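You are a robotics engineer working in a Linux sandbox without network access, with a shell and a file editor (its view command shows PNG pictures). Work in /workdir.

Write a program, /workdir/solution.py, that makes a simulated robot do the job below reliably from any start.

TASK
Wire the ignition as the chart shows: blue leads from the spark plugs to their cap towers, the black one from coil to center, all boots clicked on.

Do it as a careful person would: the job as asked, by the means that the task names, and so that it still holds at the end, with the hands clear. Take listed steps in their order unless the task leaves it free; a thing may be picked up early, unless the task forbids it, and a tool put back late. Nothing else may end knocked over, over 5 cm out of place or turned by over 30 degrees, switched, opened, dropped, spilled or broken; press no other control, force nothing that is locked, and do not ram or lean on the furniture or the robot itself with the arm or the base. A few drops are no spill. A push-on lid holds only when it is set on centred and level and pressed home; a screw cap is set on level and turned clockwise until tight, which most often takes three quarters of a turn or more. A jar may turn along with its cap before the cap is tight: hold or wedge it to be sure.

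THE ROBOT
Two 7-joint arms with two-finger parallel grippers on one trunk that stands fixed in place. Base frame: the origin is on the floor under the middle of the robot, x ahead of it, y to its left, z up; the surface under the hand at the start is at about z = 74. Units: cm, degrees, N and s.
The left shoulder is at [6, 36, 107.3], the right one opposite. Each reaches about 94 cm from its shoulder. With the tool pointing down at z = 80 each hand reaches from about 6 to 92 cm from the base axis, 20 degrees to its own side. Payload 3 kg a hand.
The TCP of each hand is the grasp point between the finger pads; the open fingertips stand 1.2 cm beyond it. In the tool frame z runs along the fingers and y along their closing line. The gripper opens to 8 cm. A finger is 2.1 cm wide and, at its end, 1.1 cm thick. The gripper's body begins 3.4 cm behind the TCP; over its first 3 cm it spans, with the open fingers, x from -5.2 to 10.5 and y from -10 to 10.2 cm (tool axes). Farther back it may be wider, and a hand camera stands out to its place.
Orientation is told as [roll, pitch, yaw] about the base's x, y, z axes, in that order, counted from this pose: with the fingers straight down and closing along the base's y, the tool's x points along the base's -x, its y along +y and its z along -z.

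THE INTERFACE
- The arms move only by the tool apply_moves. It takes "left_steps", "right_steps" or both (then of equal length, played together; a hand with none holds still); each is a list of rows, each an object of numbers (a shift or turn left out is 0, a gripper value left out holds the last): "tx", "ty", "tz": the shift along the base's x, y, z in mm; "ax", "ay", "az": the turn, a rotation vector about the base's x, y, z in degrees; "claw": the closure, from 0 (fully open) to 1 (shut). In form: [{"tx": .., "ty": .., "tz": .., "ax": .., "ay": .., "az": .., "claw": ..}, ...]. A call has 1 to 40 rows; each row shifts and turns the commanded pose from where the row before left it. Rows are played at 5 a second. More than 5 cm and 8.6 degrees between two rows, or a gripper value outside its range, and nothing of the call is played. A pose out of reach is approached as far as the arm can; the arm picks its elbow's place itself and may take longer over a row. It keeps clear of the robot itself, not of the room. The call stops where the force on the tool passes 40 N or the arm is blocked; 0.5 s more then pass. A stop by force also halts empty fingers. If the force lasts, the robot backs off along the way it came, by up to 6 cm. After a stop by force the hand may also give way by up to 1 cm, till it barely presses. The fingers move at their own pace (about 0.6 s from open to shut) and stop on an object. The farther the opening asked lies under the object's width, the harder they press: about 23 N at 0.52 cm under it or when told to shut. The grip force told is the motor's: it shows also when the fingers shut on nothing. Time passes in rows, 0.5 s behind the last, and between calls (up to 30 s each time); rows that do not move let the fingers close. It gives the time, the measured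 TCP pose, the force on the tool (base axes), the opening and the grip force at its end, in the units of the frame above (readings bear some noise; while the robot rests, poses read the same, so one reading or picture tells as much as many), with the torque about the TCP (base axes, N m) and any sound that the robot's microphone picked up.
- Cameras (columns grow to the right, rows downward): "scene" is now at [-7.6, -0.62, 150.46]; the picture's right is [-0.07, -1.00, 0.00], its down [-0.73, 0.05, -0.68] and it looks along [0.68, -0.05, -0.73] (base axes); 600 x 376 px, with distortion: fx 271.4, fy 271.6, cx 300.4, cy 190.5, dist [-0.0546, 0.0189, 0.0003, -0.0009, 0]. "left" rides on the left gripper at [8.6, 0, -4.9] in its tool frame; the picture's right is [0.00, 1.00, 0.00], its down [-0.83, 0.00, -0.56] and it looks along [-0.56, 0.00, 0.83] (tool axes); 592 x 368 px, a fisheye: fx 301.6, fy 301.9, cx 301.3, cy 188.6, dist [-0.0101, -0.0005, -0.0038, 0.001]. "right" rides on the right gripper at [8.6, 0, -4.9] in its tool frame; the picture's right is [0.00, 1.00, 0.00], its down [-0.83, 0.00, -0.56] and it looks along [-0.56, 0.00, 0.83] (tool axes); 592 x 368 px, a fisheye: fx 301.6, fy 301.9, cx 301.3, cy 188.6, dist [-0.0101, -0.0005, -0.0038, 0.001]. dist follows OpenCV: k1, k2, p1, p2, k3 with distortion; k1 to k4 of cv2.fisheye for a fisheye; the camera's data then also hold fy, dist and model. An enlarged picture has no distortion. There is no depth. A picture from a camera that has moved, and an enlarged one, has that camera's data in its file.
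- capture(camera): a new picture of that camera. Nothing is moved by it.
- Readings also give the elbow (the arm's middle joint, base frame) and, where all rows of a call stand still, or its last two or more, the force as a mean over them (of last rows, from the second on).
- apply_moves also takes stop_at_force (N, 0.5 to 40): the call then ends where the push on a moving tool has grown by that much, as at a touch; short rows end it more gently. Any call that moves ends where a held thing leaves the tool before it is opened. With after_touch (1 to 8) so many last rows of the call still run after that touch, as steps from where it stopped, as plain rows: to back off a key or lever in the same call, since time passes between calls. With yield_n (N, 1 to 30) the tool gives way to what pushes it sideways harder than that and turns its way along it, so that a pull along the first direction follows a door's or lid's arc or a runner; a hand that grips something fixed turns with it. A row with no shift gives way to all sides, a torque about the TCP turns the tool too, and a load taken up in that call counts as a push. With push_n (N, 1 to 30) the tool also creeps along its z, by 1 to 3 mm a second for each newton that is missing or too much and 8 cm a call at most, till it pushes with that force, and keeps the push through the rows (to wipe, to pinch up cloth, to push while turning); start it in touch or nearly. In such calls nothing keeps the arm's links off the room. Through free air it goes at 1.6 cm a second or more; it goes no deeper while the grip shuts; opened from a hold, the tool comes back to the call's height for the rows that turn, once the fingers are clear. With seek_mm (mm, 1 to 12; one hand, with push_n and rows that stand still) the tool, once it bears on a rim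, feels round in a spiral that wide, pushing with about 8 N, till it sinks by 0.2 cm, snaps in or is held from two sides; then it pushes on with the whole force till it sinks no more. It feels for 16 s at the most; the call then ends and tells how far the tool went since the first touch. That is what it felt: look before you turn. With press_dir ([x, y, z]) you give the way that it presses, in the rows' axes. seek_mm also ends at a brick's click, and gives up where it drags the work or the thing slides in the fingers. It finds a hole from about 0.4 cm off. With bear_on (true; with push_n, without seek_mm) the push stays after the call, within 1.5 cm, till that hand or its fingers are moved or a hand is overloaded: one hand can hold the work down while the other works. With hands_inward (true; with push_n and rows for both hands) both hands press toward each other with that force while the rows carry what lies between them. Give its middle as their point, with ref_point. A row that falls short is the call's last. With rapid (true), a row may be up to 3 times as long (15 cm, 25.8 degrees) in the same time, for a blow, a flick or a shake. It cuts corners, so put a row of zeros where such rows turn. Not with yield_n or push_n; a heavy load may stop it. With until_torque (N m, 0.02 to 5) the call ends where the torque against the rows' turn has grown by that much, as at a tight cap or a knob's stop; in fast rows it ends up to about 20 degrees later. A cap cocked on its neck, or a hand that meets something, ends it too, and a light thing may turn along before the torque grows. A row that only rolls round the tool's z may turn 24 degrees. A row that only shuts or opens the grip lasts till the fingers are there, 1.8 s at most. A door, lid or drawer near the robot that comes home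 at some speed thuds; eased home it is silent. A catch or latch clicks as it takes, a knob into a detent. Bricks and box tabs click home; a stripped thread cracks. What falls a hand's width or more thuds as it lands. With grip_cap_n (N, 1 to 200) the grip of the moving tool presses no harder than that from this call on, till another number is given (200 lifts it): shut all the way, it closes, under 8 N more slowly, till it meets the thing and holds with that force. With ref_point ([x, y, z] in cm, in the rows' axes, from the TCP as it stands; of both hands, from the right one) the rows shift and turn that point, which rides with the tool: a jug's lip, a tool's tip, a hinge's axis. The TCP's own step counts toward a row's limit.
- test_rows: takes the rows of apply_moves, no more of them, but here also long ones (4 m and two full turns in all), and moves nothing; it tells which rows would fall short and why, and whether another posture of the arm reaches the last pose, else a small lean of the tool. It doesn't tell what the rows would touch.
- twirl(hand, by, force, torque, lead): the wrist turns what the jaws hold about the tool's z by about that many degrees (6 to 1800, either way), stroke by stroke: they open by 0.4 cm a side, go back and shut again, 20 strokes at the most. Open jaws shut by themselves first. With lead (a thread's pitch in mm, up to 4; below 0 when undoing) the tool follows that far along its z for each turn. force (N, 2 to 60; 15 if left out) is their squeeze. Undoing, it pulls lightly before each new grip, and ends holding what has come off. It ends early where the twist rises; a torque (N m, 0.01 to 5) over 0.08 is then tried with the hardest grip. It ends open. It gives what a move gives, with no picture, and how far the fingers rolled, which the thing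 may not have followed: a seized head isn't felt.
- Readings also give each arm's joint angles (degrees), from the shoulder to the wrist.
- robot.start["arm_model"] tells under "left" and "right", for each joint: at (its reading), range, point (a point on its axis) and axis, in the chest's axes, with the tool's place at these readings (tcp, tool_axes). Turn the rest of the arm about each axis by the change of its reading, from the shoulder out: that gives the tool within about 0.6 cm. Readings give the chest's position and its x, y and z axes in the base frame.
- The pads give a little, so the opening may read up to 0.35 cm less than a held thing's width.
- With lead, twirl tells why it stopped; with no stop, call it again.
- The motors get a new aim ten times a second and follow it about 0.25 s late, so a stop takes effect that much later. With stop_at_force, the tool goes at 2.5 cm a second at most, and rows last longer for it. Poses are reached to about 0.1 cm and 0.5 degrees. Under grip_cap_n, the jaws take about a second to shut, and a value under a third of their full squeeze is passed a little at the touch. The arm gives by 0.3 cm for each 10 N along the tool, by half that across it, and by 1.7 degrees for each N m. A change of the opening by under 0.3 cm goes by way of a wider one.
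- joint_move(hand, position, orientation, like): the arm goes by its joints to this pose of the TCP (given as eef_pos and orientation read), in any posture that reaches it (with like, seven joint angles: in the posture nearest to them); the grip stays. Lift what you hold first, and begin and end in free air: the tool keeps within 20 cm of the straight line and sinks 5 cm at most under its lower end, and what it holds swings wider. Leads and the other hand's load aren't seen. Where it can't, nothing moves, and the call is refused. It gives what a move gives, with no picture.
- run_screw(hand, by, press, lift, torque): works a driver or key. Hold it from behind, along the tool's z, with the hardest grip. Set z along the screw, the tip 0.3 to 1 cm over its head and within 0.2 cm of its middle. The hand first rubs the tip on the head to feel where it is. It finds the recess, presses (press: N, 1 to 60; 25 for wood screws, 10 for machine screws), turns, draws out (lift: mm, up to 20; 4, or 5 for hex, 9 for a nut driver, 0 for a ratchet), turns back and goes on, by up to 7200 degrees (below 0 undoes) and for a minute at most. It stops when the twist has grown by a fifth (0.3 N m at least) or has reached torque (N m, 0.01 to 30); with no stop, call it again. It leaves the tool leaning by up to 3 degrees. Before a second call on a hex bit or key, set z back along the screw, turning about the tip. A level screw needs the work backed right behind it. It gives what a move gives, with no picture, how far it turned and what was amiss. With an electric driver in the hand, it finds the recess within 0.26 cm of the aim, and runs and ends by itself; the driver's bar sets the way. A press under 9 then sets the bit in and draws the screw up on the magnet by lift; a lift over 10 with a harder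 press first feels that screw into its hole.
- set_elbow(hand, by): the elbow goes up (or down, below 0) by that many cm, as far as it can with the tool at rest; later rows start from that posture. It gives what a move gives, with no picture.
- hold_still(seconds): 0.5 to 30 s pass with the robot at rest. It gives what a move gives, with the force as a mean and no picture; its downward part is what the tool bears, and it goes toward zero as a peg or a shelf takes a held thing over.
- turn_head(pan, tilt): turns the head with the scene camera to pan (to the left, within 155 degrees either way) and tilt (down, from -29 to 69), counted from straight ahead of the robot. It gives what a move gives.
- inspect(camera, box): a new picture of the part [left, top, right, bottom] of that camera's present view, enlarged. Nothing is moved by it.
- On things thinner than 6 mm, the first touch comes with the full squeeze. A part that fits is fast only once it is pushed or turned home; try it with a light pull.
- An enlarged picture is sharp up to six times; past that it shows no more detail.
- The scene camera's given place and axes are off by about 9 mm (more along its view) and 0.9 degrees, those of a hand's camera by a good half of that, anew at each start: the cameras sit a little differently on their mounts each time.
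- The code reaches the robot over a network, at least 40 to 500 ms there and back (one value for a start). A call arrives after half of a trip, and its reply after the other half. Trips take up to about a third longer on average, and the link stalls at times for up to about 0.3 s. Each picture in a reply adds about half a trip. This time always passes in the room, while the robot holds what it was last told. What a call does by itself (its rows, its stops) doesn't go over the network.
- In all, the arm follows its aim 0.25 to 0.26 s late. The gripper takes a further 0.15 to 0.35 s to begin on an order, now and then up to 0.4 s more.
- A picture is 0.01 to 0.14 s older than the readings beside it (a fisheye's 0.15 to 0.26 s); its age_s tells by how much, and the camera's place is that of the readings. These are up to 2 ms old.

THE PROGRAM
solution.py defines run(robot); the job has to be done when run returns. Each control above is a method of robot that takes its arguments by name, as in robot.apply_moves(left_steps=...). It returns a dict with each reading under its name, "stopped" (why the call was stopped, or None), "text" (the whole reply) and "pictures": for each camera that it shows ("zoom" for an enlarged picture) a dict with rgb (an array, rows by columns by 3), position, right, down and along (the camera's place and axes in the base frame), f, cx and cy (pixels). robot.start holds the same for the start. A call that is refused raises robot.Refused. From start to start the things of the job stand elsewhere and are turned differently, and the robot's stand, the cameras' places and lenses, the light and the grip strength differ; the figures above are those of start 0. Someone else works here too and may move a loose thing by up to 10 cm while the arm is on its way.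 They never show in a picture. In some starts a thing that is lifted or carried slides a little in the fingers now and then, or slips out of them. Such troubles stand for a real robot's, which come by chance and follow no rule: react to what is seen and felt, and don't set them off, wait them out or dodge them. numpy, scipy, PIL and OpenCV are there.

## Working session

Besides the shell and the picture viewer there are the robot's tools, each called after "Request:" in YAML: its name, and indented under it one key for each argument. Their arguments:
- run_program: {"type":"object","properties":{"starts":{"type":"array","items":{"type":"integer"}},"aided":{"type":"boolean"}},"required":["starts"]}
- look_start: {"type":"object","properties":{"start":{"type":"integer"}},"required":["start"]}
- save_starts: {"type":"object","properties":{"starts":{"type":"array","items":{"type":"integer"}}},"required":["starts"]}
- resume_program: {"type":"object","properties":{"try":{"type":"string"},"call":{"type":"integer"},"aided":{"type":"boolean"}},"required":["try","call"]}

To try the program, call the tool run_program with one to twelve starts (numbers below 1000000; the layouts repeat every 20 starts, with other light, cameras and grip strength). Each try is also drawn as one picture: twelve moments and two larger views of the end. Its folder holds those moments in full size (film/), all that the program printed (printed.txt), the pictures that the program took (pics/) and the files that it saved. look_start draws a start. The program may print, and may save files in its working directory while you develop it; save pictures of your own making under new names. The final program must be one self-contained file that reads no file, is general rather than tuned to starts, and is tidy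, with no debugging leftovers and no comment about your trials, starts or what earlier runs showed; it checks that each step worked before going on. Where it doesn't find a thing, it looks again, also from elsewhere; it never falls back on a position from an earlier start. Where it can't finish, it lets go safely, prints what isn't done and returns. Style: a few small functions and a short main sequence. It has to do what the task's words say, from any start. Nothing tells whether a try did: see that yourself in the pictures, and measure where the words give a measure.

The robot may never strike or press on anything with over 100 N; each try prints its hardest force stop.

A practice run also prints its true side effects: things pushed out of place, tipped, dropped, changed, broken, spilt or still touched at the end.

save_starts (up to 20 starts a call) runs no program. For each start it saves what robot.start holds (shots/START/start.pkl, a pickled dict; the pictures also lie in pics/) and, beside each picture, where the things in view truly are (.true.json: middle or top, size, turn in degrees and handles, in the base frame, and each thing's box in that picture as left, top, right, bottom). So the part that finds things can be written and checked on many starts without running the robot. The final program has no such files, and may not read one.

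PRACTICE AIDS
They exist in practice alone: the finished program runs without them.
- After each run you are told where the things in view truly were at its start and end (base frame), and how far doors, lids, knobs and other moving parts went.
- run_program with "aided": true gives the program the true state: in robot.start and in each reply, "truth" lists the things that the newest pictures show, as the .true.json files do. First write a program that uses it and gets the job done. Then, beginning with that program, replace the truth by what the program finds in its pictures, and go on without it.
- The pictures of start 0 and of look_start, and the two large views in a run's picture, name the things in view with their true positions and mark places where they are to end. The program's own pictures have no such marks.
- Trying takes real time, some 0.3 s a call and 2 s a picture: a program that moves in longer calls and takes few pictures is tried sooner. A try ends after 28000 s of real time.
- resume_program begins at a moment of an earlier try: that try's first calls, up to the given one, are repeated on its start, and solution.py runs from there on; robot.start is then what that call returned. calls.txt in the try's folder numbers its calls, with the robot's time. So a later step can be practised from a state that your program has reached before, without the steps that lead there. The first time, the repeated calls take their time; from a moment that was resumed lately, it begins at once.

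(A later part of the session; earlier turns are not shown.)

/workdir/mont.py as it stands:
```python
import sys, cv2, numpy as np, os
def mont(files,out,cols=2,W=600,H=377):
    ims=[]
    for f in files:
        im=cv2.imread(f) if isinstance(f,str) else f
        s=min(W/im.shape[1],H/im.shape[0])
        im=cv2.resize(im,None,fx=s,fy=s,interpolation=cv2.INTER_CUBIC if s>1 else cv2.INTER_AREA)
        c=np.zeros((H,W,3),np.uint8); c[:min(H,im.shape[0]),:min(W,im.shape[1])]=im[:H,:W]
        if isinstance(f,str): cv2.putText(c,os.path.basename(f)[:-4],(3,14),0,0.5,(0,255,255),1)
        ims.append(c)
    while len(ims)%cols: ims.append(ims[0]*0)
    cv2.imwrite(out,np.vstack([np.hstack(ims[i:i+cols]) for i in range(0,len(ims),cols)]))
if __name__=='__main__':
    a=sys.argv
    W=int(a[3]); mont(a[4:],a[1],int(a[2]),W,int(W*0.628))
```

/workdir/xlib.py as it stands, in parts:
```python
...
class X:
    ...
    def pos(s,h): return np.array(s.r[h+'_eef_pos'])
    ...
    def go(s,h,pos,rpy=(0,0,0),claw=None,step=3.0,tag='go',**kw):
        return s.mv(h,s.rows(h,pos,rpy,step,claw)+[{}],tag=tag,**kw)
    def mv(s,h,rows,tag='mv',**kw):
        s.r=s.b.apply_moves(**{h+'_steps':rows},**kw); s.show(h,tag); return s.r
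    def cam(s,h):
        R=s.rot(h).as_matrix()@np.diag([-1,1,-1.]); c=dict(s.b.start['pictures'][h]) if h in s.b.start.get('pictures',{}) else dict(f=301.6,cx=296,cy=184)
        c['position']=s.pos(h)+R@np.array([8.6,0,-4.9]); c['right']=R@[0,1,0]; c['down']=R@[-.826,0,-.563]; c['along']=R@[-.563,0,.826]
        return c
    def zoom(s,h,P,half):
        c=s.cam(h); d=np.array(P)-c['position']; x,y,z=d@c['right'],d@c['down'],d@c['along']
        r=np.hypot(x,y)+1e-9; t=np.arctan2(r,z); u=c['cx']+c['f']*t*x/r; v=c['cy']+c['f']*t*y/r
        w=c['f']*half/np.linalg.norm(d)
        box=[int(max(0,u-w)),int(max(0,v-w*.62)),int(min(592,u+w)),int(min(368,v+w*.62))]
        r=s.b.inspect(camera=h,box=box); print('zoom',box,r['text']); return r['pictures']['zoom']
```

View /workdir/v/a.png

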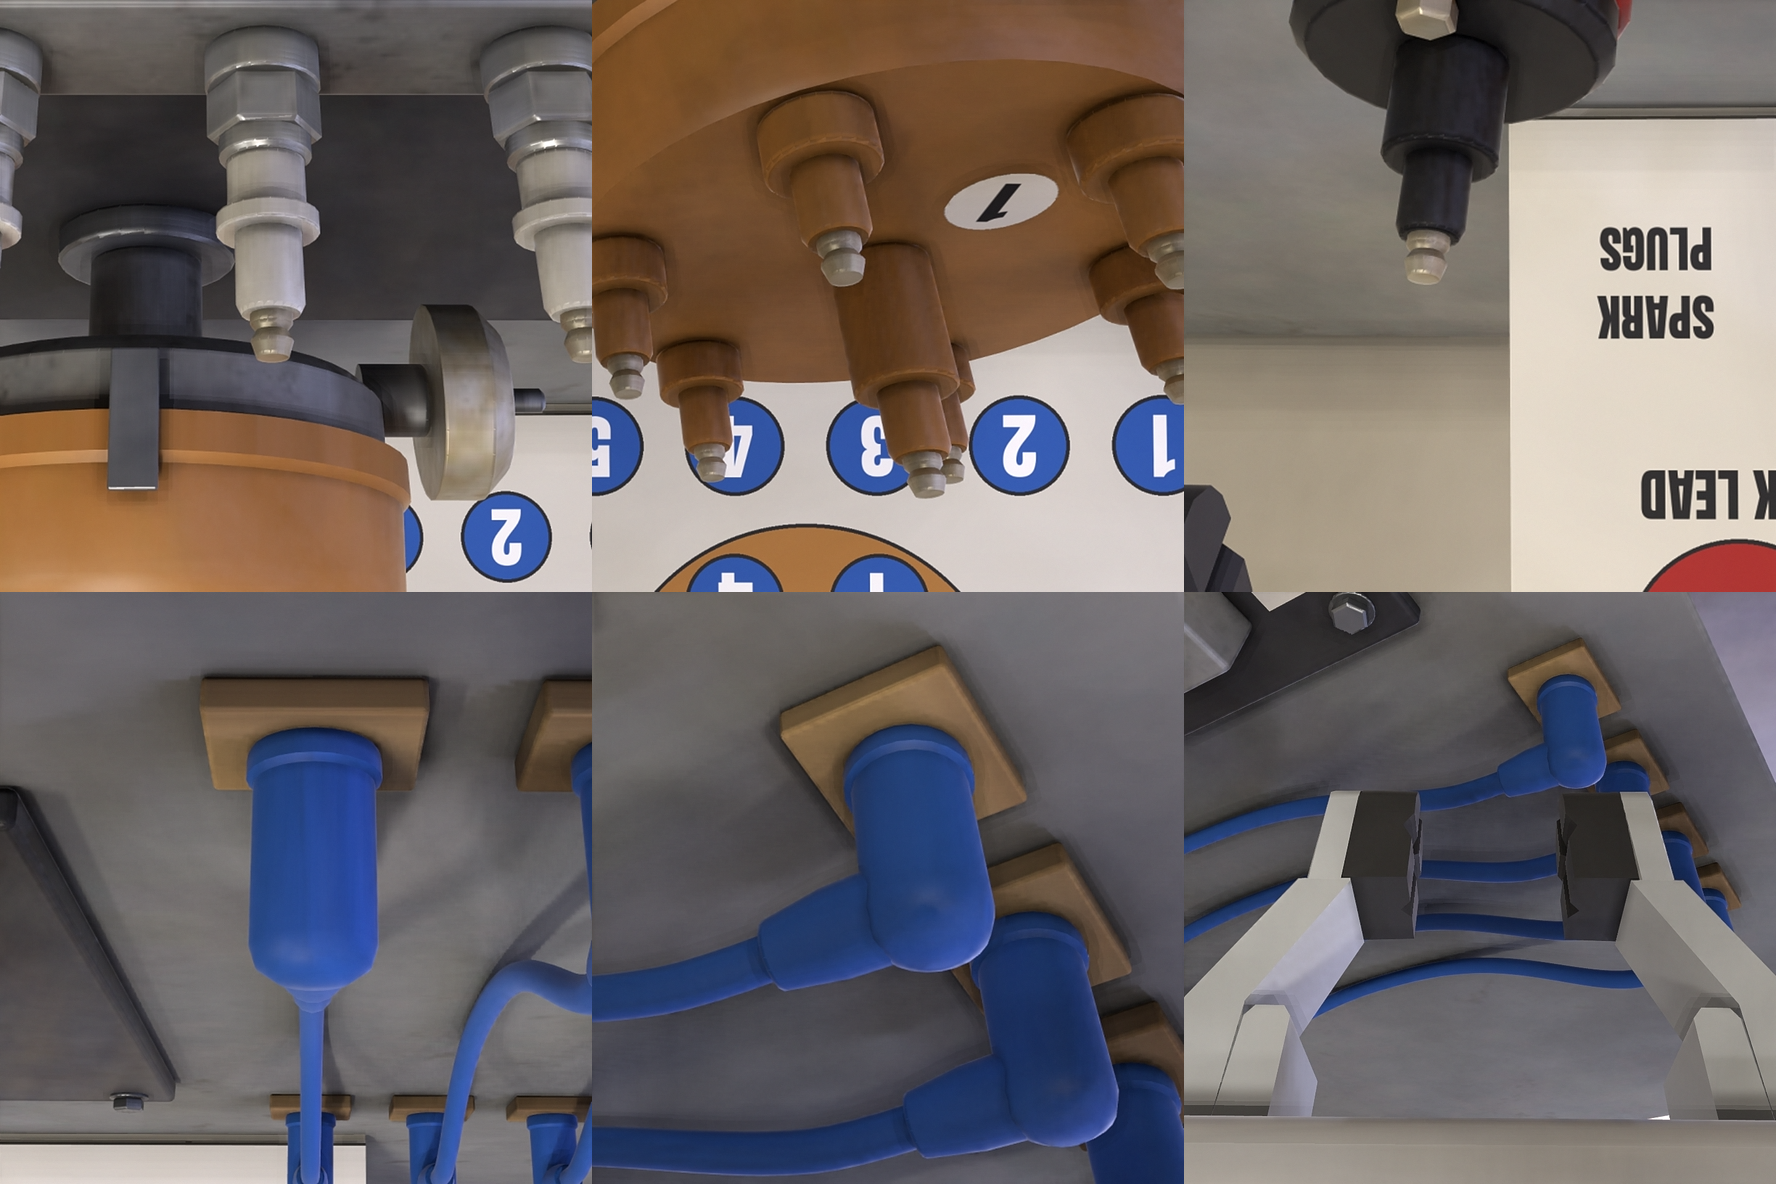

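```bash
cd /workdir; cat > vis.py <<'EOF'
import numpy as np, cv2, json
from scipy.optimize import least_squares
from scipy.spatial.transform import Rotation as Rot
np.set_printoptions(precision=2,suppress=True,linewidth=200)
UP=np.array([0,0,1.])
class View:
    def __init__(s,pic,mount=None):
        s.pic=pic; s.rgb=pic.get('rgb')
        s.R0=Rot.from_matrix(np.column_stack([pic['right'],pic['down'],pic['along']])).as_matrix()
        s.p0=np.array(pic['position'],float)
        s.f=np.array([pic['f'],pic.get('fy',pic['f'])]); s.c=np.array([pic['cx'],pic['cy']])
        s.model=pic.get('model'); s.dist=np.array(pic.get('dist',[0]*5),float)
        s.set(np.zeros(6) if mount is None else mount); s._g=None
    def set(s,m):
        s.R=s.R0@Rot.from_rotvec(m[3:6],degrees=True).as_matrix(); s.eye=s.p0+s.R0@m[:3]; return s
    def project(s,P):
        q=(np.asarray(P,float)-s.eye)@s.R
        r=np.hypot(q[...,0],q[...,1])+1e-9
        if s.model=='fisheye':
            t=np.arctan2(r,q[...,2]); k=t*(1+sum(d*t**(2*i+2) for i,d in enumerate(s.dist)))/r
        else:
            z=np.maximum(q[...,2],1e-3); t=r/z; k=(1+s.dist[0]*t**2+s.dist[1]*t**4)/z
        return q[...,:2]*k[...,None]*s.f+s.c
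    def ray(s,uv):
        x=(np.asarray(uv,float)-s.c)/s.f; r=np.linalg.norm(x,axis=-1,keepdims=True)+1e-9; t=r
        for _ in range(8):
            t=r/(1+sum(d*t**(2*i+2) for i,d in enumerate(s.dist[:4 if s.model=='fisheye' else 2])))
        a=t if s.model=='fisheye' else np.arctan(t)
        return np.concatenate([x/r*np.sin(a),np.cos(a)],-1)@s.R.T
    def at(s,uv,z):
        d=s.ray(uv); return s.eye+d*((z-s.eye[2])/d[...,2:])
    def grad(s):
        if s._g is None:
            im=cv2.GaussianBlur(np.log(s.rgb.astype(np.float32)+25),(0,0),0.8)
            s._g=np.stack([cv2.Sobel(im,cv2.CV_32F,1,0)/8,cv2.Sobel(im,cv2.CV_32F,0,1)/8],-1)
        return s._g
def load(f,mount=None):
    c=json.load(open(f+'.json')); c['rgb']=cv2.imread(f+'.png')[...,::-1].copy(); v=View(c,mount); v.name=f.split('/')[-1]; return v
# (height, radius, rim)
TERM=[(0,0,0),(0,.2,1),(-.27,.31,1),(-.42,.21,0),(-.55,.29,0),(-.7,.29,0),(-.7,.45,1),(-1.85,.48,0),(-1.85,.73,1),(-2.1,.73,0)]
def outline(profile,tip,eye,R=np.eye(3),step=0.08):
    e=(eye-tip)@R; d=np.hypot(e[0],e[1])+1e-9; phi=np.arctan2(e[1],e[0])
    ring=lambda a,r,h: np.stack([r*np.cos(a),r*np.sin(a),h+0*a],-1)
    P,Q=[],[]
    for h,r,rim in profile:
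        if rim:
            a=np.arange(0,2*np.pi,step/r); P.append(ring(a,r,h)); Q.append(ring(a+.01,r,h))
    for (h0,r0,_),(h1,r1,_) in zip(profile,profile[1:]):
        if h0==h1: continue
        k=(r1-r0)/(h1-h0); c=(r0+k*(e[2]-h0))/d
        if abs(c)>=1: continue
        h=np.arange(h0-step/2,h1,-step); r=r0+k*(h-h0)
        for sg in (-1,1):
            a=phi+sg*np.arccos(c)+0*h; P.append(ring(a,r,h)); Q.append(ring(a,r+k*.01,h+.01))
    P,Q=np.vstack(P),np.vstack(Q)
    u=e-P; u/=np.linalg.norm(u,axis=1,keepdims=True)
    S=P[:,None]+u[:,None]*np.arange(.06,4,.06)[:,None]
    hs=[-p[0]+1e-6*i for i,p in enumerate(profile)]
    rad=np.interp(-S[...,2],hs,[p[1] for p in profile],left=0,right=0)
    ok=~(np.hypot(S[...,0],S[...,1])<rad-.02).any(1)
    return P[ok]@R.T+tip,Q[ok]@R.T+tip
def match(v,P,Q,reach):
    a=v.project(P); t=v.project(Q)-a; n=np.stack([t[:,1],-t[:,0]],1)/(np.linalg.norm(t,axis=1,keepdims=True)+1e-12)
    g=v.grad(); S=np.zeros((2*reach+1,)*2,np.float32)
    for (x,y),m in zip(a,n):
        gx=np.dstack([cv2.getRectSubPix(np.ascontiguousarray(g[...,k]),S.shape,(float(x),float(y))) for k in (0,1)]) if 0 else None
        M=np.float32([[1,0,x-reach],[0,1,y-reach]])
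        G=[cv2.warpAffine(v.gk[k],M,S.shape,flags=cv2.INTER_LINEAR|cv2.WARP_INVERSE_MAP) for k in (0,1)]
        al=np.linalg.norm(G[0]*m[0]+G[1]*m[1],axis=-1); ac=np.linalg.norm(G[0]*m[1]-G[1]*m[0],axis=-1)
        S+=(al-ac)/(np.hypot(al,ac)+0.05)
    S/=len(a)
    j,i=np.unravel_index(S[1:-1,1:-1].argmax(),(S.shape[0]-2,)*2); j+=1;i+=1
    sub=lambda l,c,r:np.clip(0.5*(l-r)/min(l-2*c+r,-1e-9),-1,1)
    return np.array([i+sub(*S[j,i-1:i+2]),j+sub(*S[j-1:j+2,i])])-reach,S[j,i]
def locate(v,profile,tip,reach_cm):
    g=v.grad(); v.gk=[np.ascontiguousarray(g[...,k]) for k in (0,1)]
    uv=v.project(tip); sc=v.f[0]/np.linalg.norm(tip-v.eye)
    if not (8<uv[0]<v.rgb.shape[1]-8 and 8<uv[1]<v.rgb.shape[0]-8): return None,0
    for reach in (int(reach_cm*sc)+2,3):
        sh,s=match(v,*outline(profile,tip,v.eye),reach)
        uv=v.project(tip)+sh; tip=v.eye+v.ray(uv)*np.linalg.norm(tip-v.eye)
    return uv,s
def adjust(obs,pts,mount):
    names=list(pts)
    def res(x):
        for v in {id(o[0]):o[0] for o in obs}.values(): v.set(x[:6])
        P=dict(zip(names,x[6:].reshape(-1,3)))
        r=[(v.project(P[k])-uv)*np.linalg.norm(P[k]-v.eye)/v.f[0]/0.02 for v,k,uv in obs]
        return np.concatenate(r+[x[:6]/0.4])
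    f=least_squares(res,np.r_[mount,np.concatenate([pts[k] for k in names])],loss='cauchy' )
    r=res(f.x)[:-6].reshape(-1,2)*0.02
    return f.x[:6],dict(zip(names,f.x[6:].reshape(-1,3))),r
def crop(v,profile,tip,half=1.6,size=200,R=np.eye(3),up=-0.9):
    uv=v.project(tip+R[:,2]*up); w=v.f[0]*half/np.linalg.norm(tip-v.eye); s=size/2/w
    M=np.float32([[s,0,size/2-s*uv[0]],[0,s,size/2-s*uv[1]]])
    im=cv2.warpAffine(v.rgb,M,(size,size),flags=cv2.INTER_CUBIC)[...,::-1].copy()
    for p in (v.project(outline(profile,tip,v.eye,R)[0])-uv)*s+size/2:
        if 0<=p[0]<size-1 and 0<=p[1]<size-1: im[int(round(p[1])),int(round(p[0]))]=(0,255,0)
    return im
EOF
cat > t1.py <<'EOF'
from vis import *
import glob
p='runs/003_start0/pics/'
V=[load(f[:-4]) for f in sorted(glob.glob(p+'*.png')) if f[-12:-9] not in ('000','044') and 'scene' not in f and '000' not in f.split('/')[-1]]
pts={f'p{i+1}':np.array([55.3,6.7-4.4*i,82.5]) for i in range(6)}
for k,a in zip('153624',range(6)):
    t=np.radians(150-60*a); pts['t'+k]=np.array([69.4+4.6*np.cos(t),-4.5+4.6*np.sin(t),87.5])
pts['c']=np.array([69.4,-4.5,89.3]); pts['coil']=np.array([70.3,-18.1,88.5])
m=np.zeros(6)
for reach in (1.3,0.8,0.4,0.25):
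    obs=[];sc=[]
    for v in V:
        v.set(m)
        for k,P in pts.items():
            uv,s=locate(v,TERM,P,reach)
            if s>0.17: obs.append((v,k,uv)); sc.append(s)
    m,pts,r=adjust(obs,pts,m)
    e=np.linalg.norm(r,axis=1)
    print(reach,len(obs),m,np.median(e),(e>0.08).sum(),np.median(sc))
for k in pts: print(k,pts[k],[(o[0].name[:5],round(x,2)) for o,x in zip(obs,e.tolist()) if o[1]==k])
import pickle; pickle.dump((m,pts),open('ba0.pkl','wb'))
D={v.name[:3]:v for v in V}
ims=[crop(D[n],TERM,pts[k],size=360) for n,k in [('029','p3'),('034','t4'),('033','coil'),('034','c'),('014','t1'),('014','t3'),('007','p2'),('004','p2')]]
cv2.imwrite('v/a.png',np.vstack([np.hstack(ims[:4]),np.hstack(ims[4:])]))
EOF
time python3 t1.py
```

```text
1.3 160 [-0.04 -0.06 -0.54 -0.19 -0.4  -0.25] 0.06924064634036617 70 0.32600933
0.8 166 [-0.14 -0.01 -0.64 -0.17 -0.29 -0.2 ] 0.07535870587239511 75 0.33428314
0.4 163 [-0.14  0.01 -0.65 -0.15 -0.28 -0.18] 0.07218045795899794 73 0.3314998
0.25 162 [-0.19  0.01 -0.65 -0.19 -0.2  -0.14] 0.07691380641668848 77 0.33146787
p1 [55.48  6.42 82.07] [('004_l', 0.18), ('007_z', 0.02), ('009_l', 0.12), ('011_z', 0.08), ('015_z', 0.03), ('020_z', 0.18), ('024_z', 0.09), ('028_l', 0.06), ('043_l', 0.01)]
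p2 [55.5   1.83 81.99] [('004_l', 0.2), ('007_z', 0.11), ('009_l', 0.18), ('011_z', 0.05), ('015_z', 0.02), ('020_z', 0.02), ('024_z', 0.11), ('028_l', 0.08), ('043_l', 0.08)]
p3 [55.41 -2.79 82.06] [('004_l', 0.12), ('007_z', 0.02), ('009_l', 0.1), ('011_z', 0.06), ('015_z', 0.28), ('020_z', 0.31), ('022_l', 0.01), ('024_z', 0.1), ('028_l', 0.07), ('029_z', 0.02)]
p4 [55.42 -7.38 81.88] [('004_l', 0.05), ('007_z', 0.07), ('009_l', 0.02), ('011_z', 0.15), ('015_z', 0.2), ('020_z', 0.01), ('022_l', 0.09), ('024_z', 0.03), ('028_l', 0.22)]
p5 [ 55.44 -11.98  81.81] [('004_l', 0.05), ('007_z', 0.08), ('009_l', 0.02), ('011_z', 0.1), ('015_z', 0.05), ('020_z', 0.19), ('022_l', 0.17), ('024_z', 0.03), ('028_l', 0.3)]
p6 [ 55.47 -16.48  82.09] [('004_l', 0.15), ('007_z', 0.01), ('022_l', 0.09), ('024_z', 0.01), ('028_l', 0.01)]
t1 [65.09 -2.54 87.31] [('004_l', 0.12), ('006_z', 0.04), ('007_z', 0.04), ('010_z', 0.01), ('011_z', 0.07), ('013_l', 0.04), ('014_z', 0.04), ('015_z', 0.03), ('018_l', 0.09), ('019_z', 0.03), ('020_z', 0.11), ('022_l', 0.19), ('023_z', 0.07), ('024_z', 0.13), ('028_l', 0.1)]
t5 [69.42 -0.04 87.31] [('006_z', 0.04), ('007_z', 0.05), ('010_z', 0.06), ('011_z', 0.01), ('013_l', 0.07), ('014_z', 0.1), ('015_z', 0.02), ('018_l', 0.08), ('019_z', 0.01), ('020_z', 0.01), ('022_l', 0.1), ('023_z', 0.06), ('028_l', 0.14)]
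t3 [73.98 -2.55 87.14] [('004_l', 0.21), ('006_z', 0.07), ('007_z', 0.01), ('010_z', 0.17), ('011_z', 0.09), ('013_l', 0.29), ('014_z', 0.09), ('015_z', 0.08), ('018_l', 0.15), ('019_z', 0.04), ('020_z', 0.22), ('022_l', 0.11), ('023_z', 0.02), ('028_l', 0.11), ('034_z', 0.39)]
t6 [73.84 -7.55 87.22] [('004_l', 0.2), ('006_z', 0.06), ('007_z', 0.03), ('013_l', 0.21), ('014_z', 0.18), ('015_z', 0.11), ('018_l', 0.11), ('019_z', 0.03), ('020_z', 0.13), ('022_l', 0.08), ('023_z', 0.02), ('024_z', 0.01), ('028_l', 0.12), ('034_z', 0.07)]
t2 [ 69.48 -10.07  87.29] [('004_l', 0.16), ('006_z', 0.04), ('007_z', 0.01), ('010_z', 0.05), ('011_z', 0.08), ('013_l', 0.03), ('014_z', 0.11), ('015_z', 0.08), ('018_l', 0.31), ('019_z', 0.05), ('020_z', 0.01), ('022_l', 0.37), ('023_z', 0.01), ('024_z', 0.02), ('034_z', 0.02)]
t4 [65.13 -7.54 87.3 ] [('004_l', 0.03), ('006_z', 0.02), ('007_z', 0.01), ('010_z', 0.03), ('011_z', 0.09), ('013_l', 0.13), ('014_z', 0.01), ('015_z', 0.04), ('018_l', 0.2), ('019_z', 0.0), ('020_z', 0.27), ('022_l', 0.09), ('023_z', 0.02), ('024_z', 0.06), ('028_l', 0.2), ('034_z', 0.02)]
c [69.45 -5.05 89.1 ] [('004_l', 0.12), ('006_z', 0.02), ('007_z', 0.06), ('010_z', 0.04), ('011_z', 0.15), ('013_l', 0.1), ('014_z', 0.12), ('015_z', 0.09), ('018_l', 0.1), ('019_z', 0.03), ('020_z', 0.08), ('022_l', 0.11), ('023_z', 0.01), ('024_z', 0.02), ('034_z', 0.01)]
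coil [ 70.53 -19.56  87.83] [('007_z', 0.23), ('011_z', 0.5), ('013_l', 0.0), ('018_l', 0.17), ('020_z', 0.17), ('022_l', 0.19), ('023_z', 0.09), ('033_z', 0.09)]
real	1m11.599s
user	1m19.276s
sys	0m6.064s
```

View /workdir/v/a.png

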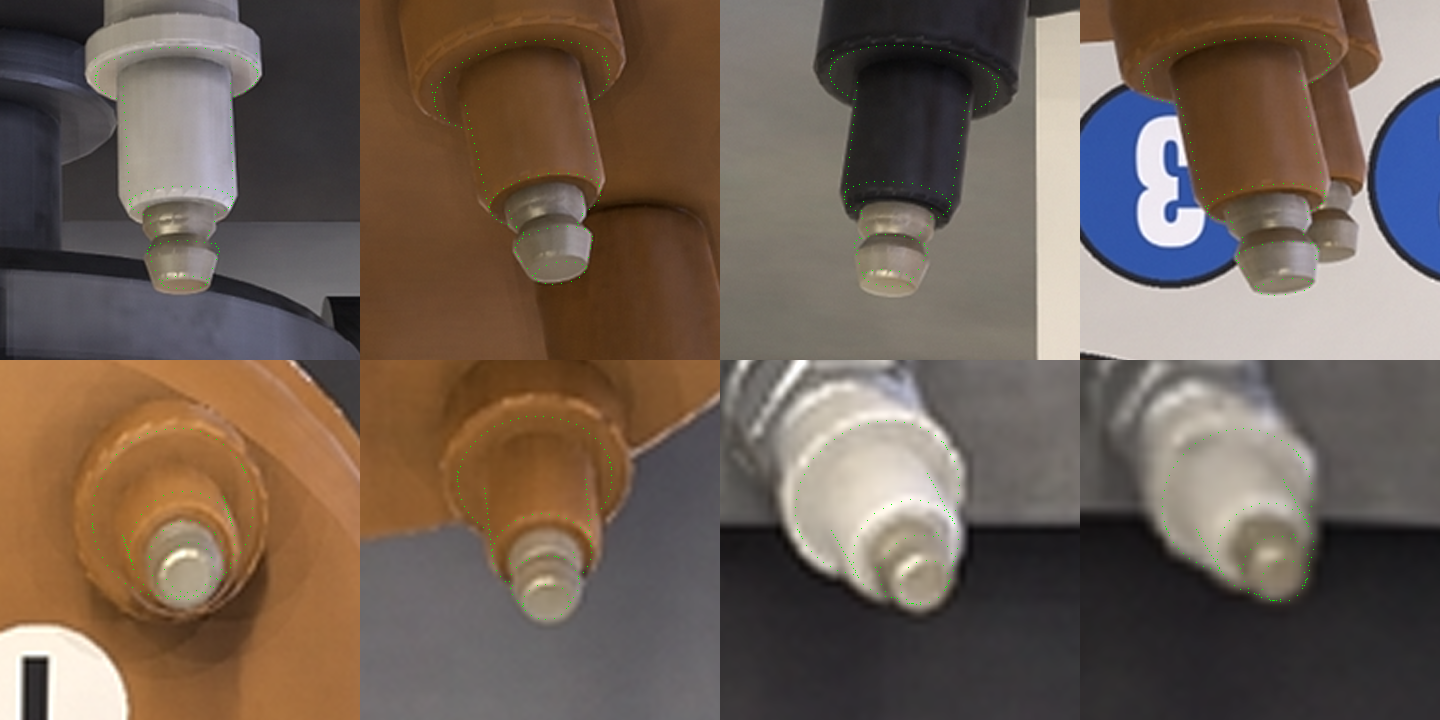

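```bash
cd /workdir; cat >> vis.py <<'EOF'
NUB=[(0,0,0),(0,.22,1),(-.27,.315,1),(-.42,.22,0),(-.5,.3,0),(-.7,.3,0),(-.7,.42,0),(-.82,.5,1),(-1.9,.5,0)]
PLUG=NUB+[(-1.9,.75,1),(-2.15,.75,0)]
TOWER=NUB+[(-1.9,.82,0),(-1.98,.89,1),(-2.6,.89,0)]
prof=lambda k: PLUG if k[0]=='p' else TOWER
EOF
cat > t1.py <<'EOF'
from vis import *
import glob,pickle
p='runs/003_start0/pics/'
V=[load(f[:-4]) for f in sorted(glob.glob(p+'*.png')) if f[-12:-9] not in ('000','044') and 'scene' not in f and '000' not in f.split('/')[-1]]
m,pts=pickle.load(open('ba0.pkl','rb'))
for reach in (0.4,0.3):
    obs=[];sc=[]
    for v in V:
        v.set(m)
        for k,P in pts.items():
            uv,s=locate(v,prof(k),P,reach)
            if s>0.2: obs.append((v,k,uv)); sc.append(s)
    allobs=obs
    obs=[o for o in obs if 'zoom' in o[0].name and o[0].f[0]>330]
    m,pts,r=adjust(obs,pts,m)
    e=np.linalg.norm(r,axis=1)
    print(reach,len(obs),m,np.median(e),(e>0.08).sum(),np.median(sc))
for k in pts: print(k,pts[k])
for v in V:
    v.set(m)
    r=np.array([(v.project(pts[k])-uv)*np.linalg.norm(pts[k]-v.eye)/v.f[0] for w,k,uv in allobs if w is v])
    if len(r): print(v.name,int(v.f[0]),len(r),np.median(r,0).round(3).tolist(),np.median(abs(r-np.median(r,0)),0).round(3).tolist())
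pickle.dump((m,pts),open('ba0.pkl','wb'))
EOF
time python3 t1.py
```

```text
0.4 67 [-0.06 -0.03 -0.6  -0.13 -0.41 -0.24] 0.01802218430314089 5 0.37260598
0.3 65 [-0.03 -0.05 -0.57 -0.12 -0.46 -0.27] 0.01809944185470355 4 0.37516132
p1 [55.46  6.56 81.92]
p2 [55.49  1.91 81.85]
p3 [55.52 -2.72 81.97]
p4 [55.48 -7.3  81.84]
p5 [ 55.43 -11.94  81.75]
p6 [47.8   8.12 93.56]
t1 [65.12 -2.46 87.14]
t5 [69.48  0.04 87.13]
t3 [73.84 -2.46 87.12]
t6 [73.86 -7.48 87.13]
t2 [69.48 -9.98 87.15]
t4 [65.14 -7.46 87.15]
c [69.48 -4.96 88.93]
coil [ 70.48 -19.46  87.82]
004_left 301 11 [0.098, 0.065] [0.024, 0.075]
006_zoom 697 7 [0.006, -0.003] [0.002, 0.004]
007_zoom 327 12 [0.05, -0.003] [0.018, 0.052]
009_left 301 5 [0.065, 0.053] [0.004, 0.037]
010_zoom 836 6 [-0.042, -0.007] [0.003, 0.004]
011_zoom 367 12 [0.005, 0.013] [0.018, 0.013]
013_left 301 8 [0.012, 0.099] [0.015, 0.023]
014_zoom 477 7 [0.001, -0.019] [0.0, 0.006]
015_zoom 361 12 [-0.001, 0.008] [0.004, 0.01]
018_left 301 8 [0.072, 0.067] [0.022, 0.015]
019_zoom 454 7 [-0.006, 0.017] [0.003, 0.005]
020_zoom 217 13 [0.047, 0.01] [0.027, 0.032]
022_left 301 11 [0.053, 0.082] [0.008, 0.013]
023_zoom 450 8 [0.004, 0.001] [0.003, 0.006]
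024_zoom 239 10 [0.017, 0.03] [0.014, 0.038]
028_left 301 8 [-0.034, -0.092] [0.051, 0.051]
029_zoom 1224 1 [-0.004, -0.003] [0.0, 0.0]
033_zoom 1500 1 [0.009, -0.018] [0.0, 0.0]
034_zoom 1204 4 [0.007, -0.008] [0.004, 0.003]
043_left 301 2 [0.091, -0.022] [0.003, 0.039]
real	0m18.692s
user	0m17.922s
sys	0m3.626s
```

```bash
cd /workdir; cat > ex.py <<'EOF'
def run(robot):
    x=X(robot); h='left'
    def fine(pos,rpy=(0,0,0)):
        x.go(h,pos,rpy); x.go(h,pos,rpy,tag='fine')
    x.go('right',[55,-45,105])
    x.go(h,[47,16.5,90],claw=0.6)
    fine([47,16.5,80])
    fine([47,16.5,76.7])
    x.zoom(h,x.pos(h)-[0,0,.5],2.5)
    x.mv(h,[{'claw':1.0},{},{}],tag='grip')
    x.zoom(h,x.pos(h)-[0,0,.5],2.5)
    for i in range(5): x.mv(h,[{'tz':3},{},{}],tag='lift')
    x.mv(h,[{'tz':20},{},{}],tag='lift')
    x.zoom(h,x.pos(h)-[0,0,2],4)
    x.go(h,[49,15,87]); 
    robot.inspect(camera='scene',box=[175,130,325,240])
    x.go(h,[55.48,6.55,87],(0,0,0))
    robot.inspect(camera='scene',box=[175,130,325,240])
    fine([55.48,6.55,84.6])
    x.zoom(h,x.pos(h)-[0,0,2],3)
    for i in range(16):
        r=x.mv(h,[{'tz':-2},{},{},{}],tag='down')
        if r['left_ft_force'][2]>25: break
    x.zoom(h,x.pos(h)-[0,0,2],3)
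    x.go(h,x.pos(h))
    for i in range(4): x.mv(h,[{'tz':1},{},{},{}],tag='pull')
    x.mv(h,[{'claw':0.6},{},{}],tag='open')
    x.mv(h,[{'tz':30},{'tz':30},{}],tag='up')
    robot.capture(camera='left')
    x.go(h,[50,30,105])
    robot.inspect(camera='scene',box=[175,130,325,240])
EOF
cat xlib.py ex.py > solution.py; cat > pr.sh <<'EOF'
d=$(ls -d /workdir/runs/* | tail -1); echo $d; cat $d/printed.txt | cut -c1-${1:-220}
EOF
```

```text
(no output)
```

Request:
run_program:
  starts: [0]

```text
start 0: the program ran to its end; ended at 57 s after 50 calls; force stops 0; side effects: none; picture: runs/004_start0/film.png
truly, at the start (base frame, cm): blue spark lead middle [64.0, 16.5, 75.6]; blue lead boot middle [80.4, 16.5, 76.3], turned -180.0 degrees; blue lead boot middle [47.6, 16.5, 76.3], turned 0.0 degrees; blue spark lead middle [64.0, 21.3, 75.6]; blue lead boot middle [80.4, 21.3, 76.3], turned -180.0 degrees; blue lead boot middle [47.6, 21.3, 76.3], turned 0.0 degrees; blue spark lead middle [64.0, 26.1, 75.6]; blue lead boot middle [80.4, 26.1, 76.3], turned -180.0 degrees; blue lead boot middle [47.6, 26.1, 76.3], turned 0.0 degrees; blue spark lead middle [64.0, 30.9, 75.6]; blue lead boot middle [80.4, 30.9, 76.3], turned -180.0 degrees; blue lead boot middle [47.6, 30.9, 76.3], turned 0.0 degrees; blue spark lead middle [64.0, -33.8, 75.6]; blue lead boot middle [80.4, -33.8, 76.3], turned -180.0 degrees; blue lead boot middle [47.6, -33.8, 76.3], turned 0.0 degrees; blue spark lead middle [64.0, -38.6, 75.6]
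truly, at the end (base frame, cm): blue spark lead middle [70.3, 7.1, 78.0]; blue lead boot middle [80.9, 16.0, 76.3], turned -112.0 degrees; blue lead boot middle [56.1, 6.5, 81.9], turned 0.0 degrees; blue spark lead middle [64.0, 21.3, 75.6]; blue lead boot middle [80.4, 21.3, 76.3], turned -180.0 degrees; blue lead boot middle [47.6, 21.3, 76.3], turned 0.0 degrees; blue spark lead middle [64.0, 26.1, 75.6]; blue lead boot middle [80.4, 26.1, 76.3], turned -180.0 degrees; blue lead boot middle [47.6, 26.1, 76.3], turned 0.0 degrees; blue spark lead middle [64.0, 30.9, 75.6]; blue lead boot middle [80.4, 30.9, 76.3], turned -180.0 degrees; blue lead boot middle [47.6, 30.9, 76.3], turned 0.0 degrees; blue spark lead middle [64.0, -33.8, 75.6]; blue lead boot middle [80.4, -33.8, 76.3], turned -180.0 degrees; blue lead boot middle [47.6, -33.8, 76.3], turned 0.0 degrees; blue spark lead middle [64.0, -38.6, 75.6]
 23.2 None []
down 28.2 left [55.55, 6.61, 83.8] [0.0, 0.2, 0.0] F [0.9, -0.1, -0.7] T [0.02, 0.0, 0.01] w 1.77 23.6 None []
down 29.6 left [55.54, 6.58, 83.61] [0.0, 0.2, 0.0] F [0.3, 0.2, -0.3] T [0.04, 0.02, 0.02] w 1.77 23.4 None []
down 31.0 left [55.5, 6.53, 83.51] [-0.2, 0.2, -0.1] F [-1.4, -3.3, 2.2] T [-0.08, 0.03, -0.04] w 1.77 23.0 None []
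down 32.3 left [55.5, 6.54, 83.35] [-0.2, 0.3, -0.1] F [-4.7, -3.9, 2.4] T [-0.07, 0.09, -0.02] w 1.77 23.0 None []
down 33.7 left [55.47, 6.51, 83.15] [-0.1, 0.3, -0.1] F [-3.2, -3.2, 1.5] T [-0.06, 0.08, 0.02] w 1.77 24.0 None []
down 35.1 left [55.5, 6.52, 83.0] [0.0, 0.3, -0.1] F [-3.9, -0.5, 4.4] T [-0.02, 0.12, 0.03] w 1.77 22.9 None []
down 36.4 left [55.49, 6.51, 82.9] [-0.1, 0.3, -0.1] F [-4.6, -2.4, 5.5] T [-0.03, 0.12, -0.03] w 1.77 22.9 None []
down 37.8 left [55.5, 6.52, 82.84] [-0.1, 0.3, -0.1] F [-6.2, -1.5, 8.7] T [-0.02, 0.11, 0.0] w 1.77 22.6 None []
down 39.1 left [55.51, 6.49, 82.54] [0.0, 0.3, -0.1] F [-4.9, 0.3, 7.4] T [0.01, 0.12, 0.0] w 1.77 23.0 None []
down 40.5 left [55.51, 6.49, 82.36] [0.0, 0.3, -0.1] F [-6.7, 0.4, 8.4] T [0.09, 0.16, 0.03] w 1.77 23.3 None ['heard: snap']
down 41.9 left [55.51, 6.49, 82.36] [0.0, 0.3, -0.1] F [-6.7, 2.4, 11.7] T [0.04, 0.14, -0.01] w 1.77 23.5 None []
down 43.2 left [55.51, 6.49, 82.35] [0.0, 0.2, -0.1] F [-8.0, 2.3, 16.3] T [0.06, 0.17, 0.01] w 1.72 23.2 None []
down 44.6 left [55.51, 6.49, 82.35] [0.0, 0.2, -0.1] F [-9.7, 4.0, 20.5] T [0.1, 0.19, -0.05] w 1.72 23.0 None []
zoom [219, 227, 383, 328] 3.25 times; it has an f, cx and cy of its own
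go 45.7 left [55.51, 6.49, 82.34] [-0.1, -0.3, -0.2] F [-9.5, 3.4, 20.3] T [0.12, 0.19, -0.03] w 1.74 23.3 None []
pull 47.0 left [55.51, 6.49, 82.34] [-0.1, -0.3, -0.2] F [-9.2, 2.8, 18.3] T [0.04, 0.12, -0.04] w 1.74 22.9 None []
pull 48.4 left [55.5, 6.49, 82.34] [-0.1, -0.3, -0.2] F [-8.6, -0.4, 15.7] T [0.04, 0.14, 0.01] w 1.74 23.2 None []
pull 49.8 left [55.51, 6.49, 82.34] [-0.1, -0.3, -0.2] F [-7.7, 2.6, 14.0] T [0.02, 0.11, -0.01] w 1.74 23.2 None []
pull 51.1 left [55.51, 6.49, 82.34] [-0.1, -0.3, -0.2] F [-7.1, 2.1, 13.4] T [0.02, 0.14, -0.03] w 1.74 23.1 None []
open 53.1 left [55.5, 6.49, 82.34] [0.0, -0.3, -0.1] F [0.1, -0.1, 0.6] T [-0.01, 0.01, -0.03] w 3.21 0.1 None []
up 54.3 left [55.46, 6.77, 87.99] [-0.1, -0.3, -0.1] F [0.9, -0.1, -0.1] T [0.03, 0.01, 0.02] w 3.21 0.0 None []
go 57.1 left [50.12, 29.74, 104.85] [0.0, 0.2, 0.1] F [0.6, -0.3, 0.1] T [0.0, 0.01, 0.01] w 3.21 0.1 None []
```

```bash
cd /workdir; bash pr.sh | head -28; p=runs/004_start0/pics; python3 mont.py v/a.png 3 600 $(ls $p/*.png | tail -n 9)
```

```text
/workdir/runs/004_start0
go 1.6 right [55.02, -45.06, 104.91] [0.0, 0.0, 0.0] F [-0.3, -0.4, -0.8] T [0.01, 0.0, 0.01] w 8.02 0.2 None []
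go 4.1 left [47.11, 16.37, 89.97] [0.0, 0.1, 0.0] F [0.5, -0.8, 0.2] T [0.0, -0.02, 0.02] w 3.15 0.0 None []
go 5.7 left [47.05, 16.54, 79.91] [0.0, 0.1, 0.0] F [-0.2, -0.3, 0.7] T [-0.01, 0.02, -0.03] w 3.15 0.1 None []
fine 6.7 left [46.95, 16.56, 80.04] [0.0, -0.4, 0.1] F [0.1, -0.1, 0.0] T [0.01, 0.0, 0.01] w 3.15 0.1 None []
go 7.8 left [46.87, 16.42, 76.66] [0.0, 0.1, 0.0] F [-0.3, -0.4, 0.5] T [0.01, 0.0, -0.01] w 3.15 0.0 None []
fine 8.8 left [46.99, 16.53, 76.8] [0.0, 0.1, 0.0] F [0.3, -0.1, 0.6] T [0.0, -0.02, -0.02] w 3.15 0.0 None []
zoom [227, 266, 375, 358] 3.47 times; it has an f, cx and cy of its own
grip 10.4 left [46.99, 16.53, 76.79] [0.0, 0.1, 0.0] F [-0.2, 0.2, 0.4] T [0.0, 0.03, -0.04] w 1.77 22.9 None []
zoom [227, 266, 375, 358] 3.47 times; it has an f, cx and cy of its own
lift 11.7 left [47.0, 16.52, 77.07] [0.0, 0.1, 0.0] F [0.5, -0.5, 0.3] T [-0.03, -0.01, 0.03] w 1.77 22.9 None []
lift 12.9 left [47.03, 16.5, 77.32] [0.0, 0.1, 0.0] F [0.3, 0.1, -0.4] T [0.01, 0.02, -0.01] w 1.77 22.7 None []
lift 14.0 left [47.01, 16.49, 77.67] [0.0, 0.1, 0.0] F [0.5, -0.4, 0.6] T [0.04, 0.0, 0.02] w 1.77 23.1 None []
lift 15.2 left [47.02, 16.49, 78.01] [0.0, 0.1, 0.0] F [-1.0, 0.5, 0.2] T [-0.01, 0.02, 0.01] w 1.77 23.2 None []
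lift 16.4 left [47.01, 16.47, 78.3] [0.0, 0.1, 0.0] F [0.4, -0.8, -0.1] T [-0.01, 0.01, 0.03] w 1.77 22.5 None []
lift 17.5 left [46.96, 16.55, 80.34] [0.0, 0.1, 0.0] F [-0.4, 0.9, -0.1] T [-0.03, 0.01, 0.01] w 1.77 23.3 None []
zoom [191, 210, 410, 345] 2.32 times; it has an f, cx and cy of its own
go 19.0 left [49.11, 15.0, 86.81] [0.0, 0.1, 0.0] F [0.2, 0.3, -0.7] T [-0.01, 0.02, 0.0] w 1.77 22.7 None []
go 20.6 left [55.36, 6.48, 87.24] [0.0, 0.1, 0.0] F [0.0, -0.2, -1.5] T [-0.03, 0.01, 0.0] w 1.77 22.5 None []
go 21.7 left [55.45, 6.56, 84.51] [0.0, -0.3, 0.0] F [-1.1, 0.1, 0.2] T [-0.01, -0.01, -0.01] w 1.77 23.1 None []
fine 22.7 left [55.47, 6.59, 84.63] [0.0, 0.2, 0.0] F [0.2, 0.4, 0.3] T [0.01, -0.04, -0.01] w 1.77 22.5 None []
zoom [219, 227, 383, 328] 3.25 times; it has an f, cx and cy of its own
down 24.1 left [55.54, 6.6, 84.42] [0.0, 0.2, 0.0] F [-0.7, 0.1, -0.7] T [0.01, 0.01, 0.01] w 1.77 22.8 None []
down 25.5 left [55.56, 6.61, 84.23] [0.0, 0.2, 0.0] F [0.0, -0.5, -0.1] T [0.02, 0.0, -0.04] w 1.77 23.1 None []
down 26.9 left [55.56, 6.61, 84.01] [0.0, 0.2, 0.0] F [0.0, -0.8, -0.3] T [-0.02, 0.01, 0.02] w 1.77 23.2 None []
down 28.2 left [55.55, 6.61, 83.8] [0.0, 0.2, 0.0] F [0.9, -0.1, -0.7] T [0.02, 0.0, 0.01] w 1.77 23.6 None []
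down 29.6 left [55.54, 6.58, 83.61] [0.0, 0.2, 0.0] F [0.3, 0.2, -0.3] T [0.04, 0.02, 0.02] w 1.77 23.4 None []
down 31.0 left [55.5, 6.53, 83.51] [-0.2, 0.2, -0.1] F [-1.4, -3.3, 2.2] T [-0.08, 0.03, -0.04] w 1.77 23.0 None []
```

View /workdir/v/a.png

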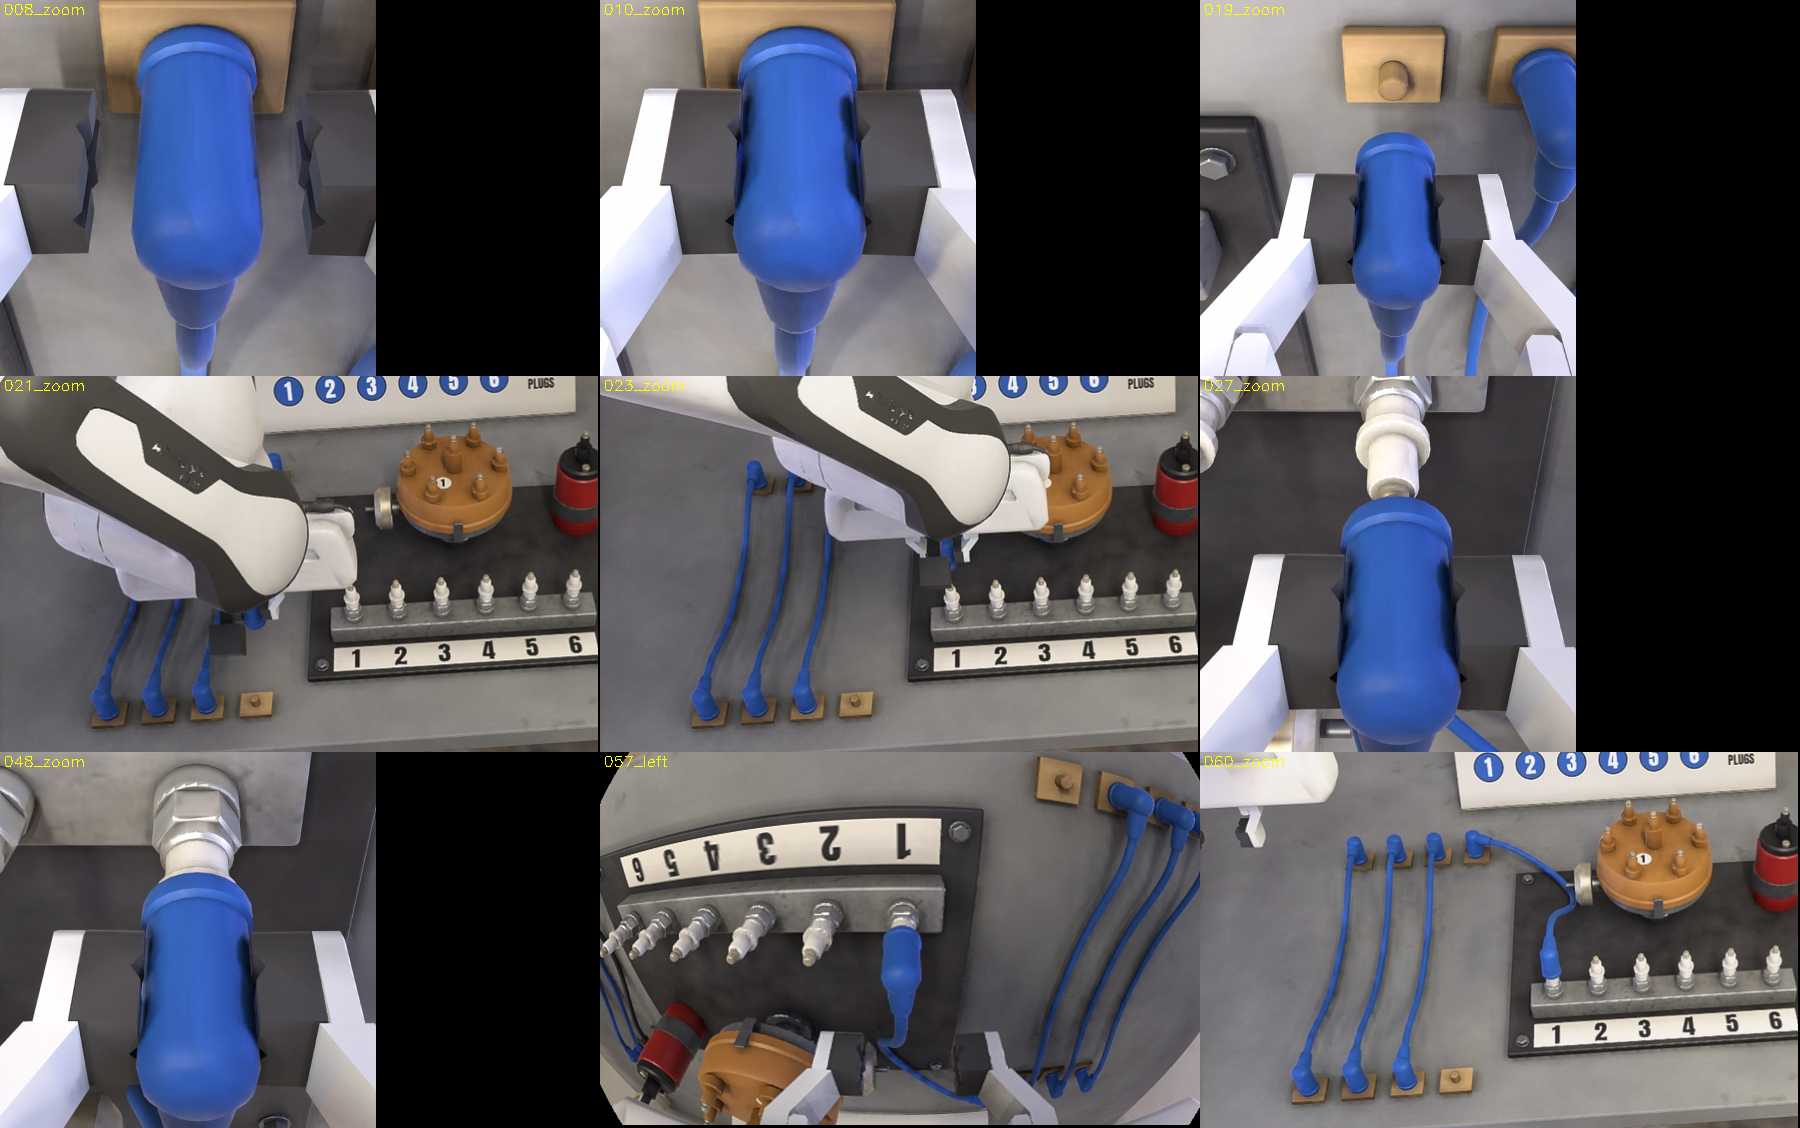

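```bash
cd /workdir; cat > t2.py <<'EOF'
from vis import *
import pickle
m,pts=pickle.load(open('ba0.pkl','rb'))
BAR=[(3.4,0,0),(3.38,.3,0),(3.2,.65,0),(2.9,.87,0),(2.6,.92,0),(.38,.92,0),(.3,.99,1),(0,.99,1),(0,0,0)]
ARM=[(2.3,0,0),(2.3,.38,0),(2.2,.5,1),(.8,.7,0),(0,.7,0)]
ims=[]
for f in ['runs/003_start0/pics/038_zoom','runs/003_start0/pics/040_zoom','runs/004_start0/pics/008_zoom']:
    v=load(f,m); im=v.rgb[...,::-1].copy(); im=cv2.resize(im,None,fx=1,fy=1)
    for y in (16.5,21.3):
        foot=np.array([47,y,74.6])
        for P in (outline(BAR,foot,v.eye)[0],outline(ARM,foot+[0,0,2.6],v.eye,Rot.from_euler('y',90,degrees=True).as_matrix())[0]):
            for p in v.project(P): cv2.circle(im,tuple(np.round(p*16).astype(int)),12,(0,255,255),-1,cv2.LINE_AA,4)
    ims.append(im)
cv2.imwrite('v/a.png',np.hstack(ims))
# board shift from scene pictures
import json
for s in range(20):
    d=pickle.load(open(f'shots/{s}/start.pkl','rb')); v=View(d['pictures']['scene'])
    im=v.rgb.astype(float); R,G,B=im[...,0],im[...,1],im[...,2]
    yy,xx=np.mgrid[:376,:600]; uv=np.stack([xx,yy],-1)
    def cen(mask,z,box):
        W=v.at(uv,z); k=mask&(W[...,0]>box[0])&(W[...,0]<box[1])&(W[...,1]>box[2])&(W[...,1]<box[3])
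        return W[k][:,:2].mean(0)
    blue=(B>1.5*R)&(B>G*1.2)
    ref=(cen(blue,76.3,(42,50,12,36))+cen(blue,76.3,(42,50,-45,-30)))/2
    print(s,'cap',cen((R>1.9*B)&(G>1.2*B)&(R>60),83,(58,80,-15,8))-ref,'coil',cen((R>2*G)&(R>50),80,(58,80,-26,-13))-ref, ref)
EOF
python3 t2.py; python3 -c "import mujoco" 
```

```text
0 cap [22.11  1.08] coil [ 21.6  -12.98] [48.1  -5.19]
1 cap [20.03  0.73] coil [ 19.4  -12.83] [45.64 -5.54]
2 cap [21.03  0.34] coil [ 19.82 -13.14] [47.67 -4.34]
3 cap [22.96  0.69] coil [ 21.99 -13.41] [48.81 -5.2 ]
4 cap [21.64  1.39] coil [ 21.43 -12.88] [47.9  -6.66]
5 cap [21.47  0.41] coil [ 20.54 -13.4 ] [47.57 -5.74]
6 cap [21.86  0.71] coil [ 21.31 -13.46] [47.94 -8.55]
7 cap [22.23  0.63] coil [ 21.15 -13.5 ] [48.04 -7.62]
8 cap [22.58  1.34] coil [ 22.19 -12.93] [48.37 -3.78]
9 cap [21.48  0.74] coil [ 21.  -13.1] [47.55 -5.47]
10 cap [21.68  0.69] coil [ 20.86 -13.43] [47.73 -5.92]
11 cap [21.94  0.44] coil [ 21.28 -13.68] [47.44 -6.68]
12 cap [22.54  0.8 ] coil [ 21.93 -13.55] [48.1  -5.63]
13 cap [21.32  1.11] coil [ 21.06 -12.53] [47.41 -3.78]
14 cap [22.96  1.17] coil [ 22.4  -13.13] [48.53 -7.3 ]
15 cap [22.85  0.82] coil [ 21.93 -13.26] [48.79 -7.39]
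16 cap [21.03  0.98] coil [ 20.46 -12.88] [47.38 -6.6 ]
17 cap [21.9   0.92] coil [ 21.2  -13.21] [47.59 -7.97]
18 cap [20.18  1.01] coil [ 19.66 -12.44] [46.22 -4.91]
19 cap [20.47  0.85] coil [ 19.75 -12.95] [46.49 -6.24]
```

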